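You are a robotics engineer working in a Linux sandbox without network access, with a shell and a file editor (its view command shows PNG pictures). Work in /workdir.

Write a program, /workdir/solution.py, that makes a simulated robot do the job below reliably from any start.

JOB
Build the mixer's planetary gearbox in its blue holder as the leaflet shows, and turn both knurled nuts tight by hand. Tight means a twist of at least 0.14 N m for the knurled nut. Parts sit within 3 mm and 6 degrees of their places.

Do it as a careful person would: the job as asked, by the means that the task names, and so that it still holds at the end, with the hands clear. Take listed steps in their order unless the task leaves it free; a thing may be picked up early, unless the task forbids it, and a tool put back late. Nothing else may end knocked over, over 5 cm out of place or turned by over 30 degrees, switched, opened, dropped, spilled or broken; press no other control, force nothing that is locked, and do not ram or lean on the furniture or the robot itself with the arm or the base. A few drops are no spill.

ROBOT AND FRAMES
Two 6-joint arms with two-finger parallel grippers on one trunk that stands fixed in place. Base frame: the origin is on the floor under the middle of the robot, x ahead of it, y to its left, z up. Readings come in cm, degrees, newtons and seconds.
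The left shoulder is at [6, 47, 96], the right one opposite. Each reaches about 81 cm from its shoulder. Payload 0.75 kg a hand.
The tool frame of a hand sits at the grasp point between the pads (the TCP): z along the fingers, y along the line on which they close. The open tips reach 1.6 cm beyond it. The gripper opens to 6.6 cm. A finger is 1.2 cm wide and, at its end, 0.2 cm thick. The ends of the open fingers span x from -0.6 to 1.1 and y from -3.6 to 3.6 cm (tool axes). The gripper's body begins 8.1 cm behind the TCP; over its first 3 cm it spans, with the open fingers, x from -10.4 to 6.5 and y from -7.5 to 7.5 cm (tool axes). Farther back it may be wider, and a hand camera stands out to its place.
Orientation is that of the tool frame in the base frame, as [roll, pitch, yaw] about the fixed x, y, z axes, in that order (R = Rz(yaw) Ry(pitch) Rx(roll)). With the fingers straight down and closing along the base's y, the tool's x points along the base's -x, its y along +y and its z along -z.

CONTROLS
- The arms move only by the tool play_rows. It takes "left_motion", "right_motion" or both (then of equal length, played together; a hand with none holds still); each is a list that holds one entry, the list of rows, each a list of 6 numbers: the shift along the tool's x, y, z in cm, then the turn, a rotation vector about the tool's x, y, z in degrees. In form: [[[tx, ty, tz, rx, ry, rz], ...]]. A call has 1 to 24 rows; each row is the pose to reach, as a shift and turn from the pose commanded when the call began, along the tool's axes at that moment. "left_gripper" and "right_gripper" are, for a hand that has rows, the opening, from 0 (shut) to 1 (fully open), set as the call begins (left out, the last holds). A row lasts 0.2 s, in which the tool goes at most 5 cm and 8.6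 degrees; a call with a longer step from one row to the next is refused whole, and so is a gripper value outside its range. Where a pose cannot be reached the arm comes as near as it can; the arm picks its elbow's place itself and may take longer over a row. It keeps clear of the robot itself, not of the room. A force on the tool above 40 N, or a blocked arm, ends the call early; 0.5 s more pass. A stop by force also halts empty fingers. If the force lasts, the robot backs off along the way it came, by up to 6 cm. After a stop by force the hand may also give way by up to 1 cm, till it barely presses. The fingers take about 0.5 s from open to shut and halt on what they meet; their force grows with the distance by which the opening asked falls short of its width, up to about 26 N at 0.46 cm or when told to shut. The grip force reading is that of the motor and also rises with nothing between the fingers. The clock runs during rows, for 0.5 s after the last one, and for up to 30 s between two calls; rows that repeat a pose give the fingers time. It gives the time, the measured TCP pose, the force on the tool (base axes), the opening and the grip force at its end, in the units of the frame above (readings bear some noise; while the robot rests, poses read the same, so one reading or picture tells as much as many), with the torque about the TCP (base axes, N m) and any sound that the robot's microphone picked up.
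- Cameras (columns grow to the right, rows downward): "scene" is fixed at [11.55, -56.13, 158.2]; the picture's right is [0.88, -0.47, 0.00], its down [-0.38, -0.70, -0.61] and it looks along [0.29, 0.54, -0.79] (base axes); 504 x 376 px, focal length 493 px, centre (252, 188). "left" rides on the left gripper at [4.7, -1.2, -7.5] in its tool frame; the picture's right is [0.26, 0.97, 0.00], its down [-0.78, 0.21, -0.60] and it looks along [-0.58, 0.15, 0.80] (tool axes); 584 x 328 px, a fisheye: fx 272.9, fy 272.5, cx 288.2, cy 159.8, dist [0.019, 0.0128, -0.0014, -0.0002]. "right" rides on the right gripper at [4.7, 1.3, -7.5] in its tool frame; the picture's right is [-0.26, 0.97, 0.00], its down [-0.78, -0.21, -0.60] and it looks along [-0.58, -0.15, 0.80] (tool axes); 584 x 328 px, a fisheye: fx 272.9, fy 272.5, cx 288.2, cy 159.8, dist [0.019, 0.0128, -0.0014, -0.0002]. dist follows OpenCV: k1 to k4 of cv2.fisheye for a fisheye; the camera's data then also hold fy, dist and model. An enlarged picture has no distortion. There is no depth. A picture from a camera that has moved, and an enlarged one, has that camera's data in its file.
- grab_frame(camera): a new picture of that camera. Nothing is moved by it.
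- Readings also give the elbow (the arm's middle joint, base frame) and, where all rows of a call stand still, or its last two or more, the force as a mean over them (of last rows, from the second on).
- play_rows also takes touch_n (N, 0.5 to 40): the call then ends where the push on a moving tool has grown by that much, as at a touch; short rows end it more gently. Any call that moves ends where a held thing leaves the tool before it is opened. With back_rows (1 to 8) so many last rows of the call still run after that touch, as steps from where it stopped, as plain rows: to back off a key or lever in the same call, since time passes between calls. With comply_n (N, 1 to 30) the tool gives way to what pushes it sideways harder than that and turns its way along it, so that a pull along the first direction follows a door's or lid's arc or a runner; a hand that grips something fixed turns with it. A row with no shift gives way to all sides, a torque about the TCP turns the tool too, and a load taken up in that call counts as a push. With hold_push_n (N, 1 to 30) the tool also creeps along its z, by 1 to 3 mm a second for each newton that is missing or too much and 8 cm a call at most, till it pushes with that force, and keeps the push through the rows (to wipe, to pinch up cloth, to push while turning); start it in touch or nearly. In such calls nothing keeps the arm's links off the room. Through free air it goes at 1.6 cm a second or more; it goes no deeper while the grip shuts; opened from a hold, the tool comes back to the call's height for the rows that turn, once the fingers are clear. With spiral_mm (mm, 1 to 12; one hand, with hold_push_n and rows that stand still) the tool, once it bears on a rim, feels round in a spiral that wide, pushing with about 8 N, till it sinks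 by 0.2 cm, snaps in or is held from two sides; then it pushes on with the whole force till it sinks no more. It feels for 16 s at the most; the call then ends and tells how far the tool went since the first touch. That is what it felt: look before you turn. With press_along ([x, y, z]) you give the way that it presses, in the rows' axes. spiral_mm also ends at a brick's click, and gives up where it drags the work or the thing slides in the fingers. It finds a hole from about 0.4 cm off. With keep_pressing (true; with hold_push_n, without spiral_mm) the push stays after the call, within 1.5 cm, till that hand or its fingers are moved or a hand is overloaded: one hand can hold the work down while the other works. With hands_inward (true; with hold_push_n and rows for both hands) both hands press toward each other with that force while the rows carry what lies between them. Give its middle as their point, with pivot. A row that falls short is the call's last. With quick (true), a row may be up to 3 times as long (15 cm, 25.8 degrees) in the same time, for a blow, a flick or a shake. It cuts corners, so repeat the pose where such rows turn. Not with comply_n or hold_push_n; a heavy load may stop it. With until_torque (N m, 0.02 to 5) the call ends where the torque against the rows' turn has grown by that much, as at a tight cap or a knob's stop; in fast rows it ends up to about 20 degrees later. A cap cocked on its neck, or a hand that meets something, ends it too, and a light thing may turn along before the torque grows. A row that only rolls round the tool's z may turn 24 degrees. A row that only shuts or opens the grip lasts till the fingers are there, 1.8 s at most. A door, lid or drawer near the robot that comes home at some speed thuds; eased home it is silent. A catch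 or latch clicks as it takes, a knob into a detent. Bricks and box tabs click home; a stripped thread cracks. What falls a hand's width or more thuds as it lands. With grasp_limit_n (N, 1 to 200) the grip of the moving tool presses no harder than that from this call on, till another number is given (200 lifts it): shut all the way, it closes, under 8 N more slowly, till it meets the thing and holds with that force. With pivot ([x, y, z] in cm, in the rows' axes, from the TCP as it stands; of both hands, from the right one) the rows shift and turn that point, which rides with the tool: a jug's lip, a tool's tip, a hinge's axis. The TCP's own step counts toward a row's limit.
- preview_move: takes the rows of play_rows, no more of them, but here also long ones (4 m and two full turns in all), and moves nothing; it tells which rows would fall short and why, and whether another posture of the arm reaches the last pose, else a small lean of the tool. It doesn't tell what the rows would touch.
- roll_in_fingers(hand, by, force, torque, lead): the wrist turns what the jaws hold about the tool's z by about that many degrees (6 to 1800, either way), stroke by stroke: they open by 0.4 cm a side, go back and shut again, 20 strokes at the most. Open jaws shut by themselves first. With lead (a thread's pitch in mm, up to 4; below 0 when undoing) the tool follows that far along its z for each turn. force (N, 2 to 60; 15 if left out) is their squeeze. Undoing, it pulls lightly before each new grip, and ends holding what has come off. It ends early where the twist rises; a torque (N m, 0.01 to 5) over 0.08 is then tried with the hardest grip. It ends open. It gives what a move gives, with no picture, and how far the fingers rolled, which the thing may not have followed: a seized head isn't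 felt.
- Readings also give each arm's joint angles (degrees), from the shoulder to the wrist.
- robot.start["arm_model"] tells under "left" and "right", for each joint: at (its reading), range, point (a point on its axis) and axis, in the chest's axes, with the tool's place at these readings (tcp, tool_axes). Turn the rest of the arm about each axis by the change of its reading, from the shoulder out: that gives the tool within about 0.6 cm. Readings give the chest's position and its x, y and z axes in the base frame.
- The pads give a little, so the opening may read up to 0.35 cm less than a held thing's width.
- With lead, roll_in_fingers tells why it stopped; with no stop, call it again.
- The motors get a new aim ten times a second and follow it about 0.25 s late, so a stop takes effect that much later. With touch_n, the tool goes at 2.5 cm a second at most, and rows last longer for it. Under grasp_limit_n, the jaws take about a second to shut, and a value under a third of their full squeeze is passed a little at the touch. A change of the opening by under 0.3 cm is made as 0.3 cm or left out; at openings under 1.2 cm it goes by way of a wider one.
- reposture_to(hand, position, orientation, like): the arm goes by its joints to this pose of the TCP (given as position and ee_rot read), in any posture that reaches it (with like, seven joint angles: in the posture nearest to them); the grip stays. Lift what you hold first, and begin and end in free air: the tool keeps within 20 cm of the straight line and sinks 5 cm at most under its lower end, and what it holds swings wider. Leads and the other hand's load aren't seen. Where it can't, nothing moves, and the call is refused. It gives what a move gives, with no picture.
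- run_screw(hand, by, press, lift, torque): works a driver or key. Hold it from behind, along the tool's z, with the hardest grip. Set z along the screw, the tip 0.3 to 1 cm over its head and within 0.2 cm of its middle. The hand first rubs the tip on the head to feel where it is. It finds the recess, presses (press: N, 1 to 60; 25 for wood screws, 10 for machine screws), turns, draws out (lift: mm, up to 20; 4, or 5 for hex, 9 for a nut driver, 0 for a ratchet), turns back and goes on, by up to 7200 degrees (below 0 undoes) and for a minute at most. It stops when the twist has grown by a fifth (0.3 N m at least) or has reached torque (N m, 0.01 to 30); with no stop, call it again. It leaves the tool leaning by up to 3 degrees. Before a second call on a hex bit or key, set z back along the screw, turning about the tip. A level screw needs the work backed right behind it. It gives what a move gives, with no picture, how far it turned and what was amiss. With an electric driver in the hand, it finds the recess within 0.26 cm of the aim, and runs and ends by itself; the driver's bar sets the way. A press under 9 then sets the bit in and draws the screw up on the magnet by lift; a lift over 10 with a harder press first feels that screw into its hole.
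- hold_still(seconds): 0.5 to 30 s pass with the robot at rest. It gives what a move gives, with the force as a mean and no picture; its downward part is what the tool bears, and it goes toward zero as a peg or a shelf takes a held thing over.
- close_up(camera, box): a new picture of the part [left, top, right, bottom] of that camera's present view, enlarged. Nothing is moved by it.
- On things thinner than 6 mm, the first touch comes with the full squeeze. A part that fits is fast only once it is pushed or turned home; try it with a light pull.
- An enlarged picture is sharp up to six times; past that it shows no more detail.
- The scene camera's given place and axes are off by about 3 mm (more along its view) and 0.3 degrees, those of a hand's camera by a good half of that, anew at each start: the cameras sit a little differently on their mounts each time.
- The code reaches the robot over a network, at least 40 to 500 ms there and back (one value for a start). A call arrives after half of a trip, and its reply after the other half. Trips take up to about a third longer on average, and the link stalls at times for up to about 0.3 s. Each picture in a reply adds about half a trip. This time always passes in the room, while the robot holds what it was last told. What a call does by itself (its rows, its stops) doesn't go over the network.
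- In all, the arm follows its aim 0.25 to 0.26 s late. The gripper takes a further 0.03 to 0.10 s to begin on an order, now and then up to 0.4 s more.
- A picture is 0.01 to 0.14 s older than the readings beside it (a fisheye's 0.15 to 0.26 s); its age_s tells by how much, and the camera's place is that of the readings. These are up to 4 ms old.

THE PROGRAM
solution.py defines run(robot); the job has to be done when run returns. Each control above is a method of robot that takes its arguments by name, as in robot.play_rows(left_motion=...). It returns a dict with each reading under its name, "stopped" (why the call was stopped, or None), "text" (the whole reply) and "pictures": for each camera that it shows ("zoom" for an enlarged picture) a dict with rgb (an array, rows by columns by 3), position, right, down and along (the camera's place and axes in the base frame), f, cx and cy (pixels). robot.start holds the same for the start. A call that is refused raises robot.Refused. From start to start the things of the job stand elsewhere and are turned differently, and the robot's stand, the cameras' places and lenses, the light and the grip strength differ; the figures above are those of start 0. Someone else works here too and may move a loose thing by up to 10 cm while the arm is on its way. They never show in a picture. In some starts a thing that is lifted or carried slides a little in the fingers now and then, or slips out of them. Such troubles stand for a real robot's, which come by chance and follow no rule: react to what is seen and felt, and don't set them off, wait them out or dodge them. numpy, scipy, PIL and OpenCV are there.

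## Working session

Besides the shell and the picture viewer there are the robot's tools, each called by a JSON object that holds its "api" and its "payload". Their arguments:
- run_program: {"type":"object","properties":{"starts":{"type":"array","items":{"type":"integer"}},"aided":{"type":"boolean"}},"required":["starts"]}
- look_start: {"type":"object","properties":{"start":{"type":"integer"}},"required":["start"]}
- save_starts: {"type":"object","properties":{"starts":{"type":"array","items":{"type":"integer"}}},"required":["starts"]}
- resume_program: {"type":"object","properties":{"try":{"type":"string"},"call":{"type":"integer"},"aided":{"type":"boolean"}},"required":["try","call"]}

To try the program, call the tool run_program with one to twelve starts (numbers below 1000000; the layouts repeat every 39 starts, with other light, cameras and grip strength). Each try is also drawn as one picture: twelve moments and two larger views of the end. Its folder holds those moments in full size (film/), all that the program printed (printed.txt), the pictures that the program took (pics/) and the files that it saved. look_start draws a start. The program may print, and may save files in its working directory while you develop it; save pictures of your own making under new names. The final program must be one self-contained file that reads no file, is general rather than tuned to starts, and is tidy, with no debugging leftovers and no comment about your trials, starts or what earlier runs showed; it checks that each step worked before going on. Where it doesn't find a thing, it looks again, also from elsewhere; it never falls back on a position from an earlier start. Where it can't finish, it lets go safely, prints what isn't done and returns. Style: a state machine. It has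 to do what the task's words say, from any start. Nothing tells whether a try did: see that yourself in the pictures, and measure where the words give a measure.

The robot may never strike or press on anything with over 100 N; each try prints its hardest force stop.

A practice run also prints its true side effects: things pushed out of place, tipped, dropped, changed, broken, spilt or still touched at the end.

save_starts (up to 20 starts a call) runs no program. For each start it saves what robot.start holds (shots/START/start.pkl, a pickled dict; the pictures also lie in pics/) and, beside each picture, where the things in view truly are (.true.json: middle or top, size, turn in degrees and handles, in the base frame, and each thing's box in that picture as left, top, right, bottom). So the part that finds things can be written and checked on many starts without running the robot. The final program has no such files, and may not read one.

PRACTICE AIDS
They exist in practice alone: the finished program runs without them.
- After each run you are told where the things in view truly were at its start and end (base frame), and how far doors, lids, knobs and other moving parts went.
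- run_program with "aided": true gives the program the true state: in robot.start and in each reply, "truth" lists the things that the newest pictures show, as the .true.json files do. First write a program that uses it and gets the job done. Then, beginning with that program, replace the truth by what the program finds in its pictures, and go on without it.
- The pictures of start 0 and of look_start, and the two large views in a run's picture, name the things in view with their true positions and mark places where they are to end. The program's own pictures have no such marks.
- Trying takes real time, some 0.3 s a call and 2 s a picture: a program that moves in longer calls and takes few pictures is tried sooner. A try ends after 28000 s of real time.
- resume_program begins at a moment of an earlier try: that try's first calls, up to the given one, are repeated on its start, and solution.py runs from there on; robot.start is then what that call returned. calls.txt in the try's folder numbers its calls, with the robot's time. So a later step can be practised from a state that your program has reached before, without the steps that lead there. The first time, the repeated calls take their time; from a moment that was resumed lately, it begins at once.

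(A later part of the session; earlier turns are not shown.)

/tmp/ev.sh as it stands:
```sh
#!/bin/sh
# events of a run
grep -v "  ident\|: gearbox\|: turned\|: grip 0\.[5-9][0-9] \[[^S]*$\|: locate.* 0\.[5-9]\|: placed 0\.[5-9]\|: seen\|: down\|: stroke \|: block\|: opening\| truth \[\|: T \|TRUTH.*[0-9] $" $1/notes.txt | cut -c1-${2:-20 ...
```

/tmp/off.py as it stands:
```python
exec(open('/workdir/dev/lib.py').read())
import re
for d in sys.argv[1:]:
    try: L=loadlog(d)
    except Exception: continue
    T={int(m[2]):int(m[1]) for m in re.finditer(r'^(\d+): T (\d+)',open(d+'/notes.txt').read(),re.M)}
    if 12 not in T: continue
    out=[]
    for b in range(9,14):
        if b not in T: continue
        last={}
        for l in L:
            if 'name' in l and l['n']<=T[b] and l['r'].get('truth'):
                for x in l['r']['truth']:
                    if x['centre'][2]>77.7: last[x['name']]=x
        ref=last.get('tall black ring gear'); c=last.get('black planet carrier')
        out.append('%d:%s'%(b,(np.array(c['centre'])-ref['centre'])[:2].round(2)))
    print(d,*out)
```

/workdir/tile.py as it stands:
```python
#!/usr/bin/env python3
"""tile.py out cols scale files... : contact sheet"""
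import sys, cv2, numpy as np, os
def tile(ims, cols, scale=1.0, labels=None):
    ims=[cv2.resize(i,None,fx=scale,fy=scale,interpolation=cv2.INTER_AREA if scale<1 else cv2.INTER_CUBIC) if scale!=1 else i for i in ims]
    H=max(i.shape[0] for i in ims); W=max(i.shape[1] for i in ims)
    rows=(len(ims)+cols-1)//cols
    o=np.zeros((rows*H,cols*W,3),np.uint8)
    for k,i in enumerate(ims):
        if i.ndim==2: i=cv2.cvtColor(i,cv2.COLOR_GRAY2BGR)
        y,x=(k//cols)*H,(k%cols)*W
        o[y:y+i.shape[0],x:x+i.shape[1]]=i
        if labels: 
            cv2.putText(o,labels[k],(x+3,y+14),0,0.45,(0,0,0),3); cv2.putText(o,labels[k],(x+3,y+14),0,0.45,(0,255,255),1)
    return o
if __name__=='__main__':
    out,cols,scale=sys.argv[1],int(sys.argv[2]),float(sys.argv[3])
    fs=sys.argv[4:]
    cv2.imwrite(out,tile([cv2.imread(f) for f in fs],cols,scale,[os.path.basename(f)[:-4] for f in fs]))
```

```bash
cd /workdir; for s in 56 58; do echo "#### $s"; sh /tmp/ev.sh runs/042_start$s | grep -v lacking | cut -c1-200 | tail -70; done; for s in 41 47 54 43; do echo "#### $s"; sh /tmp/ev.sh runs/042_start$s | grep -v "lacking\|: == .* [0-2]\.[0-9][0-9]  \[\|strokes" | cut -c1-200 | tail -30; done
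```

```text
#### 56
23: fingers 0.95 [-0.27 -0.09  0.2 ] 7
23: [-0.81 -0.01 -0.18  2.22 -0.13 -3.71] [45.28 -4.59 74.  ] -0.07
44: fingers 0.96 [-0.26 -0.04  0.  ] 14
44: [ 0.78  0.29 -0.11 -2.63 -0.23  1.01] [45.25 -4.69 74.  ] -0.03
101: STOCK [('black planet carrier', [49.9, -24.1, 76.0], 0), ('motor pinion', [46.8, -0.4, 74.6], 0)] 21 []
101: == motor pinion right -15 260 0 0.34 ASIDE [46.79 -0.4  76.5 ] 0.00
141: set down 1.25/2 1.03/2 0.93/2 0.76/2 0.51/2 0.42/2 0.39/3 0.25/3 0.13/2 -0.08/2 -0.16/7
147: == housing right -15 110 290 0.30  [31.59  8.56 77.75] 0.00
264: == large bearing left -20 40 110 0.59  [44.66  8.75 74.45] 0.00
299: == output carrier right -10 0 250 0.26  [ 32.09 -42.19  77.  ] 0.00
303: locate output carrier 0.13 [-0.5   1.47 -0.47  0.    0.11  1.03]
pick: the output carrier is not where it was
373: == output carrier right -80 180 200 3.50 ASIDE [ 52.18 -23.31  75.74] 68.04
pick: the output carrier is not where it was
The output carrier is not to be found.
Not done: output carrier, steel planet, steel planet, steel planet, steel planet, tall black ring gear, black planet carrier, bronze planet, bronze planet, bronze planet, short bronze ring gear, motor
#### 58
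23: fingers 0.95 [-0.1  -0.15  0.09] 7
23: [ 0.57  0.32 -0.36 -1.77 -0.7  -1.23] [45.37 -9.46 74.  ] -0.28
44: fingers 0.92 [-0.24 -0.02  0.07] 14
44: [-0.83 -0.08  0.35  0.8   1.23 -3.44] [44.98 -9.69 74.  ] -0.65
104: STOCK [('black planet carrier', [49.5, -29.1, 76.0], 0), ('steel planet', [42.2, -10.0, 74.6], 0), ('output carrier', [49.6, -8.3, 74.6], 70)] 20 []
104: == output carrier right -85 180 180 0.32 ASIDE [52.4  -8.03 75.64] 70.32
146: set down 1.11/1 1.01/2 0.89/1 0.61/1 0.58/2 0.33/2 0.20/1 0.07/2 -0.10/1 -0.14/7
152: == housing right -10 90 270 0.26  [34.15 -2.06 77.75] 0.00
188: == large bearing right -15 190 250 0.30  [42.29  0.07 74.45] 0.00
206: grip 0.20 [-0.09 -0.02  0.03 -0.01  0.01 -0.  ] SLID 0.69 [-0.35 -0.03 -0.05  0.78  4.73 -0.4 ]
   TRUTH [45.1, -9.4, 79.0] [78.1, 79.9] tilt 17 seat z 78.10 BAD
239: == output carrier right -45 180 260 2.29  [ 33.04 -37.06  75.61] 71.20
245: locate output carrier 0.45 [-0.01  0.03  0.04  0.34 -1.2  -0.19]
260: grip 0.45 [-0.01 -0.01 -0.03 -0.76  0.92  0.22]
262: grip 0.47 [-0.01  0.   -0.02  0.06  0.1  -0.09]
266: grip 0.48 [-0.01  0.   -0.    0.02  0.09  0.38]
291: == steel planet right -10 0 250 0.26  [ 37.06 -29.62  74.6 ] 0.00
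335: == steel planet right -10 0 70 0.26  [ 42.72 -24.52  74.6 ] 0.00
375: == steel planet right -10 0 90 0.26  [ 41.9 -42.8  74.6] 0.00
428: == steel planet right -10 10 120 0.26  [ 30.8  -16.55  74.6 ] 0.00
463: == tall black ring gear right -35 120 120 1.30  [30.37 16.38 75.  ] 0.00
514: == black planet carrier right -10 50 110 0.26  [ 49.5  -29.15  77.3 ] 0.00
550: centre [ 0.1   0.09 -0.  ]
557: == bronze planet right -10 0 80 0.26  [ 29.18 -21.96  74.45] 0.00
600: centre [ 0.16  0.03 -0.  ]
610: == bronze planet right -10 0 150 0.26  [30.07 -9.73 74.45] 0.00
639: centre [ 0.   -0.07 -0.  ]
648: == bronze planet right -10 130 270 0.26  [ 37.34 -14.94  74.45] 0.00
673: grip 0.20 [-0.1   0.03  0.    0.01 -0.02  0.32] SLID 0.83 [-0.11  0.15  0.01  0.63 -0.97  0.1 ]
686: centre [-0.11 -0.09 -0.  ]
700: == short bronze ring gear left -30 290 290 1.96  [46.58 10.89 74.7 ] 0.00
740: == motor pinion right -10 10 120 0.26  [ 49.13 -45.15  75.9 ] 0.00
757: grip 0.50 [ 0.02  0.01 -0.02 -0.1  -0.04  1.15] SLID 0.60 [ 0.05 -0.01 -0.08 -0.26 -0.21  0.34]
787: == end cover left -35 290 290 1.31  [57.96 21.35 74.79] 0.00
832: grip 0.68 [ 0.   -0.01 -0.01 -0.52 -0.2  -0.12] SLID 0.78 [ 0.   -0.04 -0.08 -3.24 -0.82 -0.09]
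837: == small bearing right -20 210 130 0.41  [ 62.27 -37.44  74.35] 0.00
893: grip 0.24 [-0.08  0.08  0.01 -0.    0.01  0.  ] SLID 0.47 [-0.45  0.34  0.17  4.77  0.52 -0.11]
897: grip 0.26 [-0.07 -0.01 -0.02  0.01  0.01 -0.  ]
insert: the small bearing is not in the fingers as it should be
903: grip 0.08 [-0.03 -0.09  0.01  0.01  0.01  0.  ]
913: set down 1.07/2 1.00/3 0.90/2 0.67/2 0.52/2 0.37/3 0.33/5 0.34/7
919: == small bearing right -10 90 310 0.26  [34.33 -8.2  74.35] 0.00
965: == knurled nut right -10 0 160 0.26  [ 43.49 -33.69  74.95] 0.00
1026: strokes right 0 190 120
1129: strokes right 0 280 30
1196: tight -0.01 [0.06 0.06 0.16 0.13 0.16 0.14 0.09]
1200: == knurled nut right -15 250 90 0.30  [ 43.61 -18.02  74.95] 0.00
1237: strokes right -10 0 120
screw: the nut does not come down
1344: caught 0.56 [-0.01  0.06 -0.45 -0.21 -0.02 -0.27]
check: the knurled nut does not sit in its place
1344: == knurled nut right -10 90 270 0.26  [ 44.7  -12.97  84.19] 0.21
1370: !! play_rows ['stopped in row 6 (right hand): the held thing left the tool; the commanded pose is now the measured one']
pick: stopped in row 6 (right hand): the held thing left the tool; the commanded pose is now the measured one
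choose: there is no way to bring the knurled nut to its place
choose: there is no way to bring the knurled nut to its place
choose: there is no way to bring the knurled nut to its place
Not done: knurled nut
#### 41
1491: !! play_rows ['head pan, tilt: [8.5, 51.5]']
1492: !! play_rows ['head pan, tilt: [8.5, 51.5]']
1493: !! play_rows ['head pan, tilt: [8.5, 51.5]']
1494: !! play_rows ['head pan, tilt: [8.5, 51.5]']
1495: !! play_rows ['head pan, tilt: [8.5, 51.5]']
1496: !! play_rows ['head pan, tilt: [8.5, 51.5]']
1497: !! play_rows ['head pan, tilt: [8.5, 51.5]']
1498: !! play_rows ['head pan, tilt: [8.5, 51.5]']
1501: !! play_rows ['head pan, tilt: [8.5, 51.5]']
1502: !! play_rows ['head pan, tilt: [8.5, 51.5]']
1503: !! play_rows ['head pan, tilt: [8.5, 51.5]']
1504: !! play_rows ['head pan, tilt: [8.5, 51.5]']
1505: !! play_rows ['head pan, tilt: [8.5, 51.5]']
1506: !! play_rows ['head pan, tilt: [8.5, 51.5]']
1507: !! play_rows ['head pan, tilt: [8.5, 51.5]']
1508: !! play_rows ['head pan, tilt: [8.5, 51.5]']
1509: !! play_rows ['head pan, tilt: [8.5, 51.5]']
1510: !! play_rows ['head pan, tilt: [8.5, 51.5]']
1511: !! play_rows ['head pan, tilt: [8.5, 51.5]']
1512: !! play_rows ['head pan, tilt: [8.5, 51.5]']
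1513: !! play_rows ['head pan, tilt: [8.5, 51.5]']
1514: !! play_rows ['head pan, tilt: [8.5, 51.5]']
1515: !! play_rows ['head pan, tilt: [8.5, 51.5]']
1516: !! play_rows ['head pan, tilt: [8.5, 51.5]']
1517: !! play_rows ['head pan, tilt: [8.5, 51.5]']
1517: tight 0.02 [0.11 0.12 0.2  0.2  0.21 0.18 0.19]
1518: !! play_rows ['head pan, tilt: [8.5, 51.5]']
1519: !! play_rows ['head pan, tilt: [8.5, 51.5]']
The gearbox is built and its nuts are tight.
1522: !! play_rows ['head pan, tilt: [8.5, 51.5]']
#### 47
23: fingers 0.96 [ 0.   -0.09  0.04] 7
23: [ 0.74 -0.04  0.2  -2.61 -0.12 -0.65] [50.1   0.81 74.  ] -0.05
43: fingers 0.94 [-0.08 -0.05  0.16] 14
43: [-0.31  0.    0.05  1.39 -0.35 -0.72] [50.06  0.73 74.  ] -0.04
80: STOCK [('black planet carrier', [54.7, -18.6, 76.0], 0), ('motor pinion', [48.8, 4.6, 74.6], 0)] 19 []
80: == motor pinion left -30 90 30 2.21 ASIDE [48.83  4.6  76.5 ] 0.00
114: set down 1.23/3 1.10/2 0.92/2 0.79/2 0.64/2 0.27/2 0.16/3 -0.01/2 -0.02/5 -0.02/8
520: centre [ 0.08  0.03 -0.  ]
559: centre [ 0.03  0.04 -0.  ]
595: centre [ 0.02 -0.05 -0.  ]
640: centre [-0.03 -0.07 -0.  ]
758: caught 0.75 [ 0.14 -0.1  -0.01  0.72  0.57 27.74]
check: the motor pinion does not sit in its place
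776: grip 0.26 [0.11 0.07 0.   0.04 0.02 0.3 ] SLID 0.66 [-0.03  0.17 -0.77  0.87  0.91  0.04]
791: grip 0.59 [ 0.   -0.    0.    0.04 -0.06 -1.83] SLID 0.69 [ 0.07  0.09  0.12  1.46 -0.9   0.75]
856: grip 0.56 [-0.05  0.05 -0.04 -0.3  -0.13 -0.05] SLID 0.75 [ 0.01 -0.01  0.09 -2.64 -1.58  4.29]
878: grip 0.78 [-0.01 -0.   -0.03  0.02  0.01  0.  ] SLID 0.91 [-0.04 -0.06 -0.2  -2.87  1.98  0.03]
1182: tight 0.01 [0.1  0.13 0.15 0.19 0.17 0.12 0.14]
1432: tight 0.05 [0.11 0.1  0.12 0.11 0.14 0.12 0.17 0.09 0.12 0.1  0.14]
The gearbox is built and its nuts are tight.
#### 54
23: fingers 0.92 [-0.07  0.15  0.26] 7
23: [ 0.93  0.21 -0.16 -3.57 -1.05  3.56] [50.59  6.01 74.  ] -0.01
43: fingers 0.96 [ 0.25  0.03 -0.26] 14
43: [-1.12 -0.03 -0.15  2.63  0.81  0.01] [50.11  5.56 74.  ] -0.60
158: STOCK [('motor pinion', [46.7, 3.8, 74.6], 0), ('black planet carrier', [55.7, -13.9, 76.0], 0)] 19 []
158: == motor pinion left -30 180 0 2.31 ASIDE [46.68  3.78 76.5 ] 0.00
190: set down 1.08/0 0.96/2 0.84/3 0.68/2 0.49/2 0.37/3 0.22/2 0.03/4 0.03/8
579: centre [ 0.    0.02 -0.  ]
619: centre [-0.07  0.08 -0.  ]
630: locate bronze planet 0.01 [-1.86 -0.48  0.11 -0.03 -0.01  1.88]
pick: the bronze planet is not where it was
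681: centre [-0.02  0.07 -0.  ]
725: centre [ 0.04  0.24 -0.  ]
875: grip 0.61 [-0.   -0.   -0.02 -0.45 -0.45  0.01] SLID 0.72 [ 0.02 -0.02  0.02 -2.58 -2.11  0.22]
1109: tight 0.06 [0.12 0.14 0.14 0.14 0.15 0.16 0.17]
1335: tight 0.05 [0.17 0.19 0.15 0.08 0.13 0.15 0.13]
The gearbox is built and its nuts are tight.
#### 43
23: fingers 0.92 [-0.21  0.08 -0.12] 7
23: [-0.03  0.13 -0.03  0.42 -1.65 -1.79] [45.57  5.28 74.  ] -0.22
43: fingers 0.90 [-0.06  0.02 -0.41] 14
43: [ 1.74  0.5  -0.83 -4.11 -1.96  4.6 ] [45.78  5.53 74.  ] -0.02
88: STOCK [('black planet carrier', [50.4, -16.6, 76.0], 0), ('motor pinion', [31.5, 1.3, 74.9], 0)] 19 []
376: grip 0.31 [-0.01 -0.07 -0.01 -0.09 -0.13  1.77] SLID 0.74 [ 0.01 -0.03 -0.44 -0.51 -0.31  2.49]
423: grip 0.30 [ 0.08  0.01 -0.04 -0.04 -0.03  0.25] SLID 0.71 [ 0.06  0.14 -0.49  1.37 -0.56 -1.18]
438: centre [ 0.    0.07 -0.  ]
445: == motor pinion left -10 0 0 0.26 ASIDE [31.5   1.35 76.8 ] 0.00
480: set down 1.16/2 1.09/2 0.94/2 0.79/3 0.65/2 0.45/2 0.37/1 0.15/3 -0.09/6 -0.09/6
500: grip 0.62 [-0.04  0.02  0.04  0.11  0.05 -0.16] SLID 0.79 [-0.06  0.02  0.09  0.99  0.04 -0.03]
515: centre [-0.13 -0.08 -0.  ]
556: centre [-0.05 -0.14 -0.  ]
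616: centre [ 0.02  0.29 -0.  ]
723: == end cover left -35 310 130 5.19  [58.12 37.47 74.79] 0.00
1052: tight 0.04 [0.12 0.15 0.21 0.18 0.16 0.14 0.16]
1290: tight 0.02 [0.07 0.18 0.22 0.19 0.18 0.22 0.21]
The gearbox is built and its nuts are tight.
```

```bash
cd /workdir; grep -n "" runs/042_start46/notes.txt | sed -n '1,400p' | awk -F: '$2>=44 && $2<=140' | cut -c1-200 | head -70; grep -E "^(46[0-9]|47[0-9]|60[0-9]|61[0-3]):" runs/042_start46/notes.txt | cut -c1-200; ls runs/042_start46 | head -30
```

```text
5:47: block 0.80 288 8.92
6:47: block 0.80 288 6.96
7:48:   ident 5.1 black planet carrier:0/0.97/3.29 output carrier:0/0.26/0.00 motor pinion:0/0.24/0.00
8:48:   ident 3.6 steel planet:0/0.50/0.00 motor pinion:0/0.19/0.00 black planet carrier:0/0.15/0.00
9:49:   ident 2.9 knurled nut:0/0.75/0.00 steel planet:0/0.41/0.00 bronze planet:0/0.37/0.00
10:49:   ident 2.3 small bearing:0/0.83/0.00 steel planet:0/0.38/0.00 large bearing:0/0.19/0.00
11:49:   ident 2.1 steel planet:0/0.74/0.84 motor pinion:0/0.32/0.00
12:50:   ident 2.5 knurled nut:0/0.73/1.00 steel planet:0/0.39/0.00 bronze planet:0/0.39/0.00
13:50:   ident 0.9 motor pinion:0/0.21/0.00
14:50:   ident 1.4 motor pinion:0/0.19/0.00
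15:50:   ident 0.9 motor pinion:0/0.23/0.00
16:51:   ident 7.2 steel planet:0/0.21/0.00 black planet carrier:0/0.17/0.00 tall black ring gear:0/0.11/0.00
17:51:   ident 3.2 black planet carrier:0/0.98/0.00 output carrier:0/0.82/0.00 steel planet:0/0.29/0.00
18:51:   ident 2.1 steel planet:0/0.13/0.00
19:52:   ident 2.5 knurled nut:0/0.67/0.69 steel planet:0/0.42/0.00 bronze planet:0/0.42/0.00
20:52:   ident 0.9 motor pinion:0/0.23/0.00
21:54: block 0.82 324 8.66
22:54: block 0.70 323 8.49
23:55:   ident 6.2 steel planet:0/0.13/0.00 housing:0/0.11/0.00 end cover:0/0.10/0.00
24:55:   ident 4.5 black planet carrier:0/0.45/0.00 output carrier:0/0.32/0.00 steel planet:0/0.29/0.00
25:55:   ident 1.5 steel planet:0/0.15/0.00 motor pinion:0/0.11/0.00
26:56:   ident 0.8 motor pinion:0/0.29/0.00
27:60:   ident 2.3 small bearing:0/0.95/0.00 steel planet:0/0.56/0.00 motor pinion:0/0.40/0.00
28:60:   ident 1.3 steel planet:0/0.67/0.00 motor pinion:0/0.36/0.00
29:60:   ident 0.8 motor pinion:0/0.36/0.00
30:61:   ident 2.5 knurled nut:0/0.74/0.00 steel planet:0/0.39/0.00 bronze planet:0/0.37/0.00
31:61:   ident 2.0 motor pinion:0/0.42/0.00 steel planet:0/0.41/0.00
32:61:   ident 1.8 steel planet:0/0.87/0.00 motor pinion:0/0.22/0.00
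33:61:   ident 1.0 motor pinion:0/0.73/0.00
34:62:   ident 2.4 knurled nut:0/0.72/0.00 steel planet:0/0.37/0.00 bronze planet:0/0.34/0.00
35:62:   ident 2.0 small bearing:0/0.80/0.00 motor pinion:0/0.40/0.00 steel planet:0/0.39/0.00
36:63:   ident 0.8 motor pinion:0/0.46/0.00
37:63:   ident 1.1 motor pinion:0/0.19/0.00
38:64:   ident 0.8 motor pinion:0/0.46/0.00
39:66: block 0.72 161 12.07
40:67:   ident 2.3 knurled nut:0/0.72/0.00 bronze planet:0/0.42/0.00 steel planet:0/0.41/0.00
41:67:   ident 2.3 bronze planet:0/0.85/1.13 steel planet:0/0.87/0.00 motor pinion:0/0.46/0.00
42:67:   ident 2.2 bronze planet:0/0.84/1.07 steel planet:0/0.81/0.00 motor pinion:0/0.39/0.00
43:67:   ident 0.9 motor pinion:1/0.25/0.00
44:67:   ident 1.2 motor pinion:0/0.72/0.76
45:68:   ident 2.3 bronze planet:0/0.81/1.09 steel planet:0/0.77/0.00 knurled nut:0/0.35/0.00
46:68:   ident 2.2 bronze planet:0/0.83/1.04 steel planet:0/0.81/0.00 knurled nut:0/0.36/0.00
47:68:   ident 2.2 steel planet:0/0.12/0.00
48:69:   ident 0.8 motor pinion:0/0.26/0.00
49:70:   ident 1.7 steel planet:0/0.51/0.00 motor pinion:0/0.02/0.00
50:70:   ident 1.5 knurled nut:0/0.80/0.00 steel planet:0/0.44/0.00 bronze planet:0/0.34/0.00
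51:71:   ident 0.8 motor pinion:1/0.42/0.00
52:75:   ident 7.5 housing:0/0.72/0.00 end cover:1/0.30/0.00 motor pinion:0/0.23/0.00
53:76:   ident 5.2 output carrier:0/0.80/2.31 steel planet:0/0.33/0.00 motor pinion:0/0.29/0.00
54:76:   ident 2.0 steel planet:0/0.34/0.00 bronze planet:0/0.33/0.00 knurled nut:0/0.27/0.00
55:77:   ident 6.6 housing:0/0.69/0.00 end cover:0/0.28/0.00 motor pinion:0/0.23/0.00
56:78:   ident 5.2 output carrier:0/0.79/2.29 steel planet:0/0.33/0.00 motor pinion:0/0.31/0.00
57:78:   ident 2.6 motor pinion:0/0.17/0.00
58:78:   ident 2.5 steel planet:0/0.20/0.00 motor pinion:0/0.14/0.00
59:81:   ident 13.0 housing:0/0.74/2.60 motor pinion:1/0.34/0.00 end cover:0/0.26/0.00
60:82:   ident 3.4 large bearing:0/0.72/1.89 small bearing:0/0.23/0.00 steel planet:0/0.16/0.00
61:83:   ident 7.9 housing:0/0.70/0.00 motor pinion:1/0.30/0.00 end cover:0/0.26/0.00
62:83:   ident 4.0 steel planet:0/0.36/0.00 tall black ring gear:0/0.26/0.00 knurled nut:0/0.25/0.00
63:84:   ident 2.1 motor pinion:0/0.13/0.00
64:84:   ident 0.9 motor pinion:0/0.24/0.00
65:87:   ident 8.4 end cover:1/0.72/2.09 tall black ring gear:1/0.45/0.00 motor pinion:0/0.30/0.00
66:87:   ident 3.4 black planet carrier:0/0.33/0.00 output carrier:0/0.32/0.00 steel planet:0/0.20/0.00
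67:87:   ident 3.8 steel planet:0/0.27/0.00 output carrier:0/0.25/0.00 motor pinion:0/0.22/0.00
68:88:   ident 8.6 short bronze ring gear:1/0.79/2.19 tall black ring gear:1/0.64/0.00 end cover:1/0.40/0.00
69:88:   ident 5.5 steel planet:0/0.29/0.00 end cover:0/0.28/0.00 tall black ring gear:0/0.26/0.00
70:88:   ident 4.4 motor pinion:1/0.35/0.00 bronze planet:0/0.28/0.00 steel planet:0/0.24/0.00
71:88:   ident 1.4 motor pinion:0/0.41/0.00 steel planet:0/0.39/0.00
72:88:   ident 1.5 motor pinion:0/0.22/0.00
73:89:   ident 7.2 short bronze ring gear:0/0.82/0.00 tall black ring gear:0/0.62/0.00 bronze planet:0/0.34/0.00
74:89:   ident 23.5 steel planet:0/0.34/0.00 motor pinion:0/0.22/0.00 tall black ring gear:0/0.19/0.00
462: set down 1.16/1 1.06/2 0.94/2 0.78/3 0.71/2 0.41/3 0.26/2 0.10/2 0.05/3 0.05/8
468: locate bronze planet 0.86 [-0.05  0.09  0.25 -0.05 -0.08 20.48]
471: lacking ['bronze planet']
474:   ident 2.3 bronze planet:0/0.79/1.03 steel planet:0/0.75/0.00 knurled nut:1/0.37/0.00
474:   ident 2.2 bronze planet:0/0.81/0.98 steel planet:0/0.79/0.00 knurled nut:0/0.40/0.00
474:   ident 1.8 bronze planet:0/0.85/0.00 steel planet:0/0.84/0.00 bronze planet:93/0.38/0.00
475:   ident 2.2 steel planet:0/0.86/1.13 bronze planet:0/0.86/0.00 motor pinion:0/0.45/0.00
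476:   ident 1.5 steel planet:0/0.53/0.00 motor pinion:1/0.18/0.00
476:   ident 1.1 motor pinion:0/0.71/0.72
477:   ident 0.8 motor pinion:0/0.29/0.00
477: lacking ['bronze planet']
479: block 0.82 160 11.95
601:   ident 8.8 tall black ring gear:1/0.72/1.69 end cover:0/0.43/0.00 steel planet:93/0.40/0.00
601:   ident 6.5 steel planet:97/0.33/0.00 steel planet:95/0.31/0.00 steel planet:95/0.23/0.00
601:   ident 3.6 steel planet:90/0.56/0.00 steel planet:83/0.43/0.00 steel planet:90/0.27/0.00
602:   ident 8.6 short bronze ring gear:1/0.81/1.91 tall black ring gear:1/0.81/0.00 end cover:0/0.49/0.00
602:   ident 5.0 steel planet:90/0.53/0.00 steel planet:92/0.43/0.00 steel planet:97/0.42/0.00
602:   ident 3.9 steel planet:87/0.36/0.00 steel planet:90/0.36/0.00 steel planet:90/0.36/0.00
602:   ident 2.8 steel planet:95/0.38/0.00 knurled nut:0/0.12/0.00 motor pinion:0/0.10/0.00
602:   ident 1.5 steel planet:91/0.99/0.00 steel planet:102/0.88/0.00 steel planet:91/0.57/0.00
603:   ident 8.9 tall black ring gear:1/0.69/0.00 steel planet:95/0.36/0.00 steel planet:91/0.36/0.00
603:   ident 11.1 steel planet:96/0.38/0.00 output carrier:0/0.15/0.00 tall black ring gear:0/0.11/0.00
603:   ident 4.2 steel planet:90/0.59/0.00 steel planet:97/0.39/0.00 steel planet:85/0.31/0.00
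604:   ident 5.6 steel planet:93/0.58/0.19 motor pinion:1/0.33/0.00 output carrier:0/0.33/0.00
604:   ident 5.6 motor pinion:1/0.34/0.00 steel planet:89/0.30/0.00 steel planet:87/0.28/0.00
604:   ident 11.5 steel planet:90/0.51/0.00 steel planet:97/0.43/0.00 steel planet:100/0.36/0.00
604:   ident 3.8 knurled nut:0/0.44/0.00 bronze planet:0/0.40/0.00 steel planet:92/0.39/0.00
604:   ident 3.0 steel planet:94/0.38/0.00 knurled nut:0/0.31/0.00 black planet carrier:0/0.29/0.00
605:   ident 4.8 black planet carrier:1/0.71/1.77 steel planet:88/0.36/0.00 motor pinion:1/0.24/0.00
605:   ident 4.9 output carrier:0/0.51/0.00 steel planet:93/0.43/0.00 steel planet:96/0.38/0.00
606:   ident 8.6 short bronze ring gear:0/0.76/1.45 tall black ring gear:0/0.76/0.00 steel planet:0/0.42/0.00
606:   ident 5.5 steel planet:0/0.43/0.00 steel planet:92/0.40/0.00 steel planet:91/0.38/0.00
606:   ident 4.5 steel planet:95/0.34/0.00 tall black ring gear:0/0.31/0.00 steel planet:87/0.27/0.00
606: == steel planet right -25 60 240 0.61  [ 31.62 -14.48  74.6 ] 0.00
610: locate steel planet 0.89 [ 0.12 -0.25 -0.28 -0.02 -0.13 -0.08]
613: lacking ['steel planet']
calls.txt
dbg_0002.jpg
dbg_0006.jpg
dbg_0009.jpg
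dbg_0011.jpg
dbg_0013.jpg
dbg_0016.jpg
dbg_0018.jpg
dbg_0019.jpg
dbg_0023.jpg
dbg_0026.jpg
dbg_0029.jpg
dbg_0031.jpg
dbg_0033.jpg
dbg_0036.jpg
dbg_0038.jpg
dbg_0039.jpg
dbg_0043.jpg
dbg_0047.jpg
dbg_0048.jpg
dbg_0049.jpg
dbg_0050.jpg
dbg_0051.jpg
dbg_0052.jpg
dbg_0054.jpg
dbg_0055.jpg
dbg_0056.jpg
dbg_0060.jpg
dbg_0061.jpg
dbg_0062.jpg
```

View /workdir/runs/042_start46/film.png

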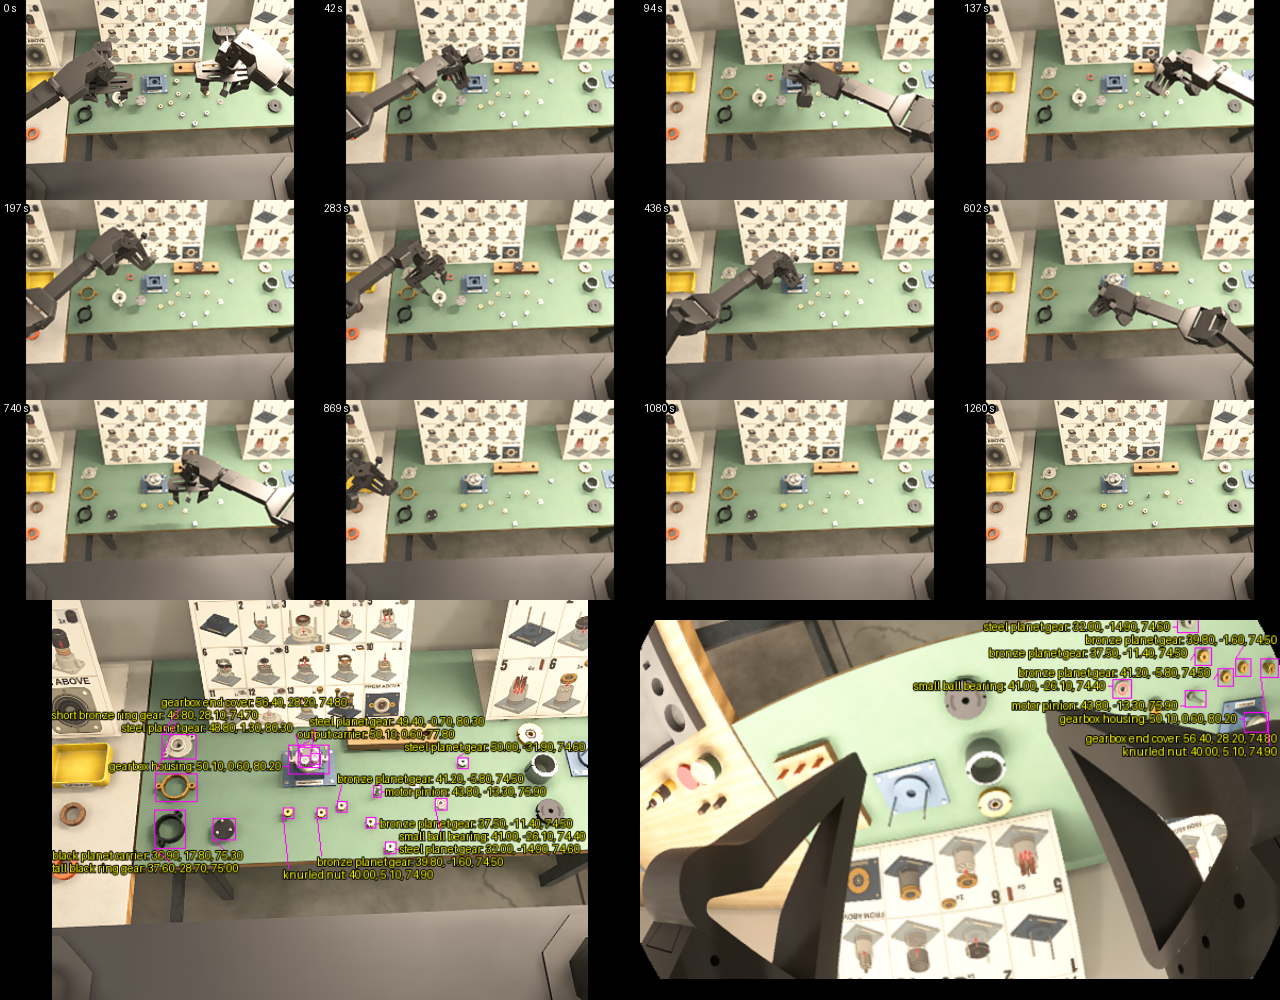

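```bash
cd /workdir; cat dev/lib.py; cat dev/harness.py | head -90; ls runs/042_start46/pics | head -5; ls runs/042_start46/pics | wc -l; d=runs/042_start46; python3 tile.py v/a.png 4 0.6 $d/dbg_0049.jpg $d/dbg_0060.jpg $d/dbg_0061.jpg $d/dbg_0067.jpg $d/dbg_0468.jpg $d/dbg_0474.jpg $d/dbg_0475.jpg $d/dbg_0610.jpg
```

```text
import sys,glob,pickle,json,os; sys.path.insert(0,'/workdir'); sys.path.insert(0,'/workdir/dev')
from off import *
for _f in sorted(glob.glob('/workdir/src/*.py')): exec(compile(open(_f).read(),_f,'exec'))
def draw(view,bodies,others=(),z=1.0,col=(255,0,0),im=None,gamma=.8):
    if im is None:
        im=cv2.resize((255*(view.rgb/255.)**gamma).astype(np.uint8),None,fx=z,fy=z,interpolation=cv2.INTER_CUBIC)
    _,px,_=view.edges(bodies,others)
    for u in (px+.5)*z-.5: cv2.circle(im,tuple(np.round(u*16).astype(int)),12,col,-1,cv2.LINE_AA,4)
    return im
def shapefit(build,par,free,obs,prior,rounds=4,verbose=True):
    """obs: list of [view, frame]; fits the free parameters of build(par) and each frame"""
    par=dict(par)
    for it in range(rounds):
        sh=build(par); n=len(free); A=np.eye(n)*4; b=np.zeros(n); ms=[]
        sp=sh.spacing
        for o in obs:
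            v,T=o
            f=fit([v],[(sh,T)],T[:3,3],prior,reach=.15 if it<2 else .08); o[1]=T=f.motion@T; ms.append(f.match)
            eye=carry(inverse(T),v.eye); L,_=sh.edges(eye); pts,px,nr=v.edges([(sh,T)])
            if len(pts)<10: continue
            from scipy.spatial import cKDTree
            idx=cKDTree(carry(T,L)).query(pts)[1]
            Jp=np.zeros((len(pts),n))
            for k,name in enumerate(free):
                for e in (1e-4,-1e-4):
                    L2,_=build({**par,name:par[name]+e}).edges(eye)
                    if len(L2)==len(L): Jp[:,k]=((v.project(carry(T,L2[idx]))-px)*nr).sum(1)/e; break
            Jc=np.einsum('nk,nkj->nj',nr,pixel_rates(v,pts,T[:3,3]))
            w=int(max(3,(.1 if it<rounds-3 else .04)*v.scale(T[:3,3])))
            pl,cl=v.steps_across(px,nr,w); lk=cl*np.exp(-.5*(pl/(w/2.5))**2); lk/=lk.sum(1,keepdims=True)+.2
            W=lk.sum(1); r=(lk*pl).sum(1)
            C=(Jc.T*W)@Jc+np.linalg.inv(prior)*4; B=(Jp.T*W)@Jc
            A+=(Jp.T*W)@Jp-B@np.linalg.solve(C,B.T); b+=Jp.T@r-B@np.linalg.solve(C,Jc.T@r)
        dp=np.linalg.solve(A,b)
        for k,name in enumerate(free): par[name]+=dp[k]
    if verbose: print(' '.join(f'{k}={par[k]:.3f}' for k in free),'match %.2f'%np.mean(ms))
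    return par
def loadpic(d,n):
    calls=[int(l.split()[0]) for l in open(d+'/calls.txt') if 'close_up' in l or 'grab_frame' in l]
    fs=sorted([f for f in glob.glob(f'{d}/pics/*.png') if not os.path.basename(f).startswith('000')],key=lambda f:int(os.path.basename(f).split('_')[0]))
    f=fs[calls.index(n)-len(calls)]; c=json.load(open(f[:-4]+'.json')); c={k:(np.array(v) if isinstance(v,list) else v) for k,v in c.items()}
    c['rgb']=cv2.imread(f)[...,::-1].copy(); return c
def logged_views(d,name,least=.5):
    """last fit of each picture whose only body is this kind: [view, frame]"""
    out={}
    for l in loadlog(d):
        if 'fit' in l and [b[0] for b in l['bodies']]==[name] and l['match']>least: out[l['fit']]=l
    obs=[]
    for n,l in out.items():
        v=View(loadpic(d,n),l['frame']); v.n=n
        g=lambda s:fingers(s) if isinstance(s,float) else (globals()[s].shape if isinstance(globals()[s],Kind) else globals()[s])
        v.blockers=[(g(s),f,gr) for s,f,gr in l['others'] if s is not None]
        obs.append([v,l['motion']@l['bodies'][0][1]])
    return obs
def radial(v,T,z,r0,r1,at=(0,0),least=4,a=np.arange(0,360,4.)):
    r=np.arange(r0,r1,.008)
    P=carry(T,(heading(a)[:,None]*r[None,:,None]+[*at,z]).reshape(-1,3)); px=v.project(P).reshape(len(a),len(r),2)
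    S=v.sample(px); g=length(np.diff(S,axis=1)); ok=v.sees(P).reshape(len(a),len(r))[:,1:]
    g=(g*ok).sum(0)/(ok.sum(0)+1e-9); rr=r[1:]-.004
    pk=[i for i in range(1,len(g)-1) if g[i]>g[i-1] and g[i]>=g[i+1] and g[i]>least]
    return ' '.join('%.3f(%d)'%(rr[i]+.004*(g[i-1]-g[i+1])/(g[i-1]-2*g[i]+g[i+1]),g[i]) for i in pk)
def survey_data(d):
    H,S=pickle.load(open(d+'/S.pkl','rb'))
    for s in S:
        v=s['view']=View(loadpic(d,s['n']),s['frame'])
        if s['tool'] is not None: v.blockers.append((fingers(6.6),s['tool'],.06))
    return H,S
_h=open('/workdir/dev/harness.py').read(); exec(_h[_h.index('KINDS_BY='):_h.index('def show_truth')])
def zooms(runs):
    out=[]
    for d in runs:
        H,S=survey_data(d); 
        allt={(x['name'],tuple(x['centre'])):x for s in S for x in s['truth'] if x['name'] in KINDS_BY}
        for s in S:
            if s['tag']!='zoom': continue
            v=s['view']; x=min(allt.values(),key=lambda x:length(v.project(np.array(x['centre']))-v.size/2))
            out.append((d,H,v,x,list(allt.values())))
    return out

def load_state(d,n):
    import io,types
    class U(pickle.Unpickler):
        def find_class(s,m,name): return globals()[name] if name in globals() and isinstance(globals()[name],type) and m not in('numpy',) and not m.startswith('numpy') else super().find_class(m,name)
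        def persistent_load(s,p):
            if p[0]=='robot': return None
            if p[0]=='g': return globals()[p[1]]
            if p[0]=='e': return globals()[p[1]][p[2]]
            return View({**p[2],'rgb':np.zeros((328,584,3) if p[2].get('model')=='fisheye' else (376,504,3),np.uint8)})
    return U(open('%s/state_%04d.pkl'%(d,n),'rb')).load()[1]
def note(*a): print(*[('%.2f'%x if isinstance(x,(float,np.floating)) else x) for x in a])
np.set_printoptions(precision=2, suppress=True, linewidth=220)
# ---- development harness ----
import pickle, time, os, traceback
np.set_printoptions(precision=2, suppress=True, linewidth=220)
class DBG: n=0; views=[]; log=[]; robot=None; t0=time.time(); truth={}; last=None
_print=print; _out=open('notes.txt','w')
def print(*a,**k): _print(*a,**k,file=_out,flush=True)
def note(*a):
    print('%d:'%DBG.n, *[('%.2f'%x if isinstance(x,(float,np.floating)) else x) for x in a])
class Proxy:
    def __init__(s,r): s._r=r; s.start=r.start; s.Refused=r.Refused; s._truth(r.start)
    def _truth(s,r):
        if r.get('truth'): DBG.last=r['truth']
    def __getattr__(s,name):
        f=getattr(s._r,name)
        def call(**k):
            DBG.n+=1; r=f(**k); s._truth(r)
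            ex=[l for l in r['text'].split('\n') if not l.startswith(('left_','right_','chest','time_s','truth')) and 'joints allow' not in l and 'cx and cy' not in l and 'stops so far' not in l]
            if ex and name not in('close_up','grab_frame'): print('%d: !!'%DBG.n,name,ex)
            DBG.log.append(dict(n=DBG.n,name=name,args=k,r={a:b for a,b in r.items() if a not in('pictures','text')}))
            return r
        return call
_init=View.__init__
def _vinit(s,picture,frame=None):
    _init(s,picture,frame); s.n=DBG.n; s.marks=[]; s.meta={k:v for k,v in picture.items() if k!='rgb'}
    flush_views(); DBG.views.append(s)
View.__init__=_vinit
def flush_views(keep=3):
    while len(DBG.views)>keep:
        v=DBG.views.pop(0)
        if not v.marks: continue
        im=cv2.resize((255*(v.rgb/255.)**.8).astype(np.uint8),None,fx=1.5,fy=1.5,interpolation=cv2.INTER_CUBIC)
        for k,px in enumerate(v.marks[-4:]):
            for u in (px+.5)*1.5-.5: cv2.circle(im,tuple(np.round(u*16).astype(int).tolist()),13,[(255,0,0),(0,255,255),(255,0,255),(255,255,0)][k],-1,cv2.LINE_AA,4)
        cv2.imwrite('dbg_%04d.jpg'%v.n,im[...,::-1])
_fit=fit
def fit(views,bodies,pivot,spread,others=(),*a,**k):
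    r=_fit(views,bodies,pivot,spread,others,*a,**k)
    for v in views:
        key=tuple(id(b[0]) for b in bodies); px=v.edges([(s,r.motion@f) for s,f in bodies],others)[1]
        if getattr(v,'key',None)==key:
            if r.match>=v.best: v.marks[-1]=px; v.best=r.match
        else: v.marks.append(px); v.key=key; v.best=r.match
        DBG.log.append(dict(fit=v.n,meta=v.meta,frame=v.frame,bodies=[(shape_name(s),f) for s,f in bodies],others=[(shape_name(s),f,g) for s,f,g in [*others,*v.blockers]],motion=r.motion,match=r.match))
    return r
KINDS_BY={'gearbox housing':HOUSING,'large ball bearing':LARGE_BEARING,'output carrier':OUTPUT_CARRIER,'steel planet gear':STEEL_PLANET,'tall black ring gear':TALL_RING,'black planet carrier':BLACK_CARRIER,'bronze planet gear':BRONZE_PLANET,'short bronze ring gear':SHORT_RING,'motor pinion':PINION,'gearbox end cover':COVER,'small ball bearing':SMALL_BEARING,'knurled nut':NUT}
def shape_name(s):
    for n,k in globals().items():
        if k is s or (isinstance(k,Kind) and k.shape is s): return n
    return round(2*abs(s.corners[0][0][1]),1) if len(s.corners)==6 else None
def true_thing(x):
    k=KINDS_BY[x['name']]; return Thing(k,pose([*x['centre'][:2],x['foot_top_z'][0]],yaw=x['yaw']+90*k.eared))
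def show_truth(kind):
    for x in DBG.last or []:
        if KINDS_BY.get(x['name']) is kind: print('   truth',x['centre'],x['foot_top_z'],'yaw',x['yaw'],'tilt',x['tilt'])
def dump(job):
    flush_views(0); pickle.dump(DBG.log,open('log.pkl','wb')); _print('real %.0f s, cpu %.0f s, calls %d'%(time.time()-DBG.t0,time.process_time(),DBG.n))
_drive=Arm.drive
def _d(s,path,**k):
    q0=s.angles.copy(); l0=s.lead; pl=s.play.copy()
    try: return _drive(s,path,**k)
    finally: DBG.log.append(dict(drive=DBG.n,arm=s.name,q0=q0,lead0=l0,aim=np.array(path[-1]),q=s.angles.copy(),lead=s.lead,lag=s.lag.copy(),play=pl,force=s.force,n=len(path)))
Arm.drive=_d
class _P(pickle.Pickler):
    def persistent_id(s,o):
        if isinstance(o,Proxy): return ('robot',)
        if isinstance(o,(Kind,enum.Enum)) or (isinstance(o,Shape) and o is HOLDER) or (isinstance(o,type) and o.__module__==__name__):
            if isinstance(o,enum.Enum): return ('e',type(o).__name__,o.name)
            for n,k in globals().items():
                if k is o: return ('g',n)
        if isinstance(o,View): return ('view',getattr(o,'role','scene'),o.meta)
class _U(pickle.Unpickler):
    def persistent_load(s,p):
        if p[0]=='robot': return DBG.robot
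        if p[0]=='g': return globals()[p[1]]
        if p[0]=='e': return globals()[p[1]][p[2]]
        return View({**p[2],'rgb':np.zeros((328,584,3) if p[2].get('model')=='fisheye' else (376,504,3),np.uint8)})
def checkpoint(job):
    with open('state_%04d.pkl'%DBG.n,'wb') as f: _P(f).dump((DBG.n,job))
def restore():
    import io,base64
    DBG.n,job=_U(io.BytesIO(base64.b64decode(RESUME))).load()
    for k,v in dict(turned=0,stroke=None,failed=[],failed_strokes=[],doubts=[],interrupted=State.CHOOSE).items(): job.__dict__.setdefault(k,v)
    job.plan=None; return job
RESUME=None
000_left.json
000_left.png
000_right.json
000_right.png
000_scene.json
558
```

View /workdir/v/a.png

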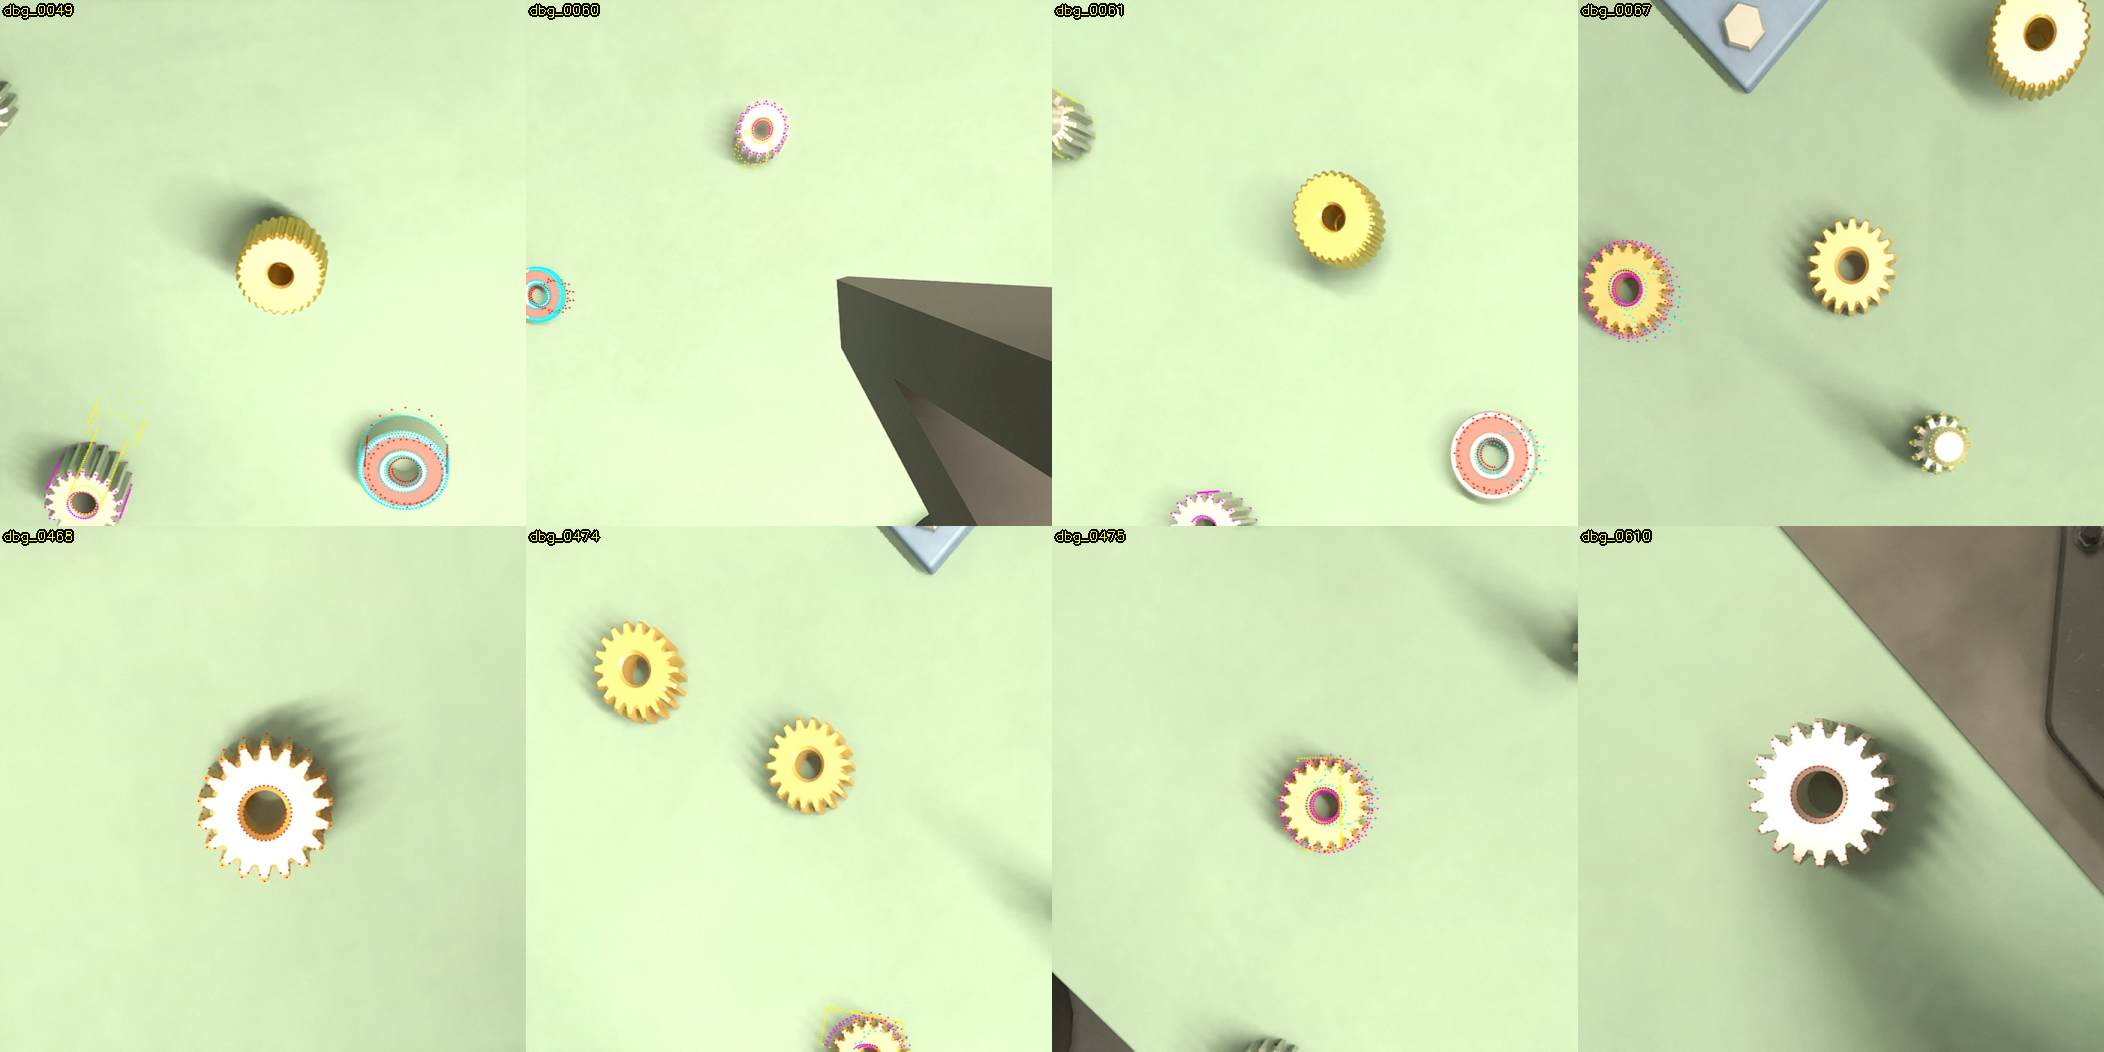

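{"api": "save_starts", "payload": {"starts": [78,79,80,81,82,83,84,85,86,87,88,89,90,91,92,93,94,95,96,97]}}

```text
shots/78: start.pkl, pics/000_scene.true.json, pics/000_right.true.json, pics/000_left.true.json
shots/79: start.pkl, pics/000_scene.true.json, pics/000_right.true.json, pics/000_left.true.json
shots/80: start.pkl, pics/000_scene.true.json, pics/000_right.true.json, pics/000_left.true.json
shots/81: start.pkl, pics/000_scene.true.json, pics/000_right.true.json, pics/000_left.true.json
shots/82: start.pkl, pics/000_scene.true.json, pics/000_right.true.json, pics/000_left.true.json
shots/83: start.pkl, pics/000_scene.true.json, pics/000_right.true.json, pics/000_left.true.json
shots/84: start.pkl, pics/000_scene.true.json, pics/000_right.true.json, pics/000_left.true.json
shots/85: start.pkl, pics/000_scene.true.json, pics/000_right.true.json, pics/000_left.true.json
shots/86: start.pkl, pics/000_scene.true.json, pics/000_right.true.json, pics/000_left.true.json
shots/87: start.pkl, pics/000_scene.true.json, pics/000_right.true.json, pics/000_left.true.json
shots/88: start.pkl, pics/000_scene.true.json, pics/000_right.true.json, pics/000_left.true.json
shots/89: start.pkl, pics/000_scene.true.json, pics/000_right.true.json, pics/000_left.true.json
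shots/90: start.pkl, pics/000_scene.true.json, pics/000_right.true.json, pics/000_left.true.json
shots/91: start.pkl, pics/000_scene.true.json, pics/000_right.true.json, pics/000_left.true.json
shots/92: start.pkl, pics/000_scene.true.json, pics/000_right.true.json, pics/000_left.true.json
shots/93: start.pkl, pics/000_scene.true.json, pics/000_right.true.json, pics/000_left.true.json
shots/94: start.pkl, pics/000_scene.true.json, pics/000_right.true.json, pics/000_left.true.json
shots/95: start.pkl, pics/000_scene.true.json, pics/000_right.true.json, pics/000_left.true.json
shots/96: start.pkl, pics/000_scene.true.json, pics/000_right.true.json, pics/000_left.true.json
shots/97: start.pkl, pics/000_scene.true.json, pics/000_right.true.json, pics/000_left.true.json
```

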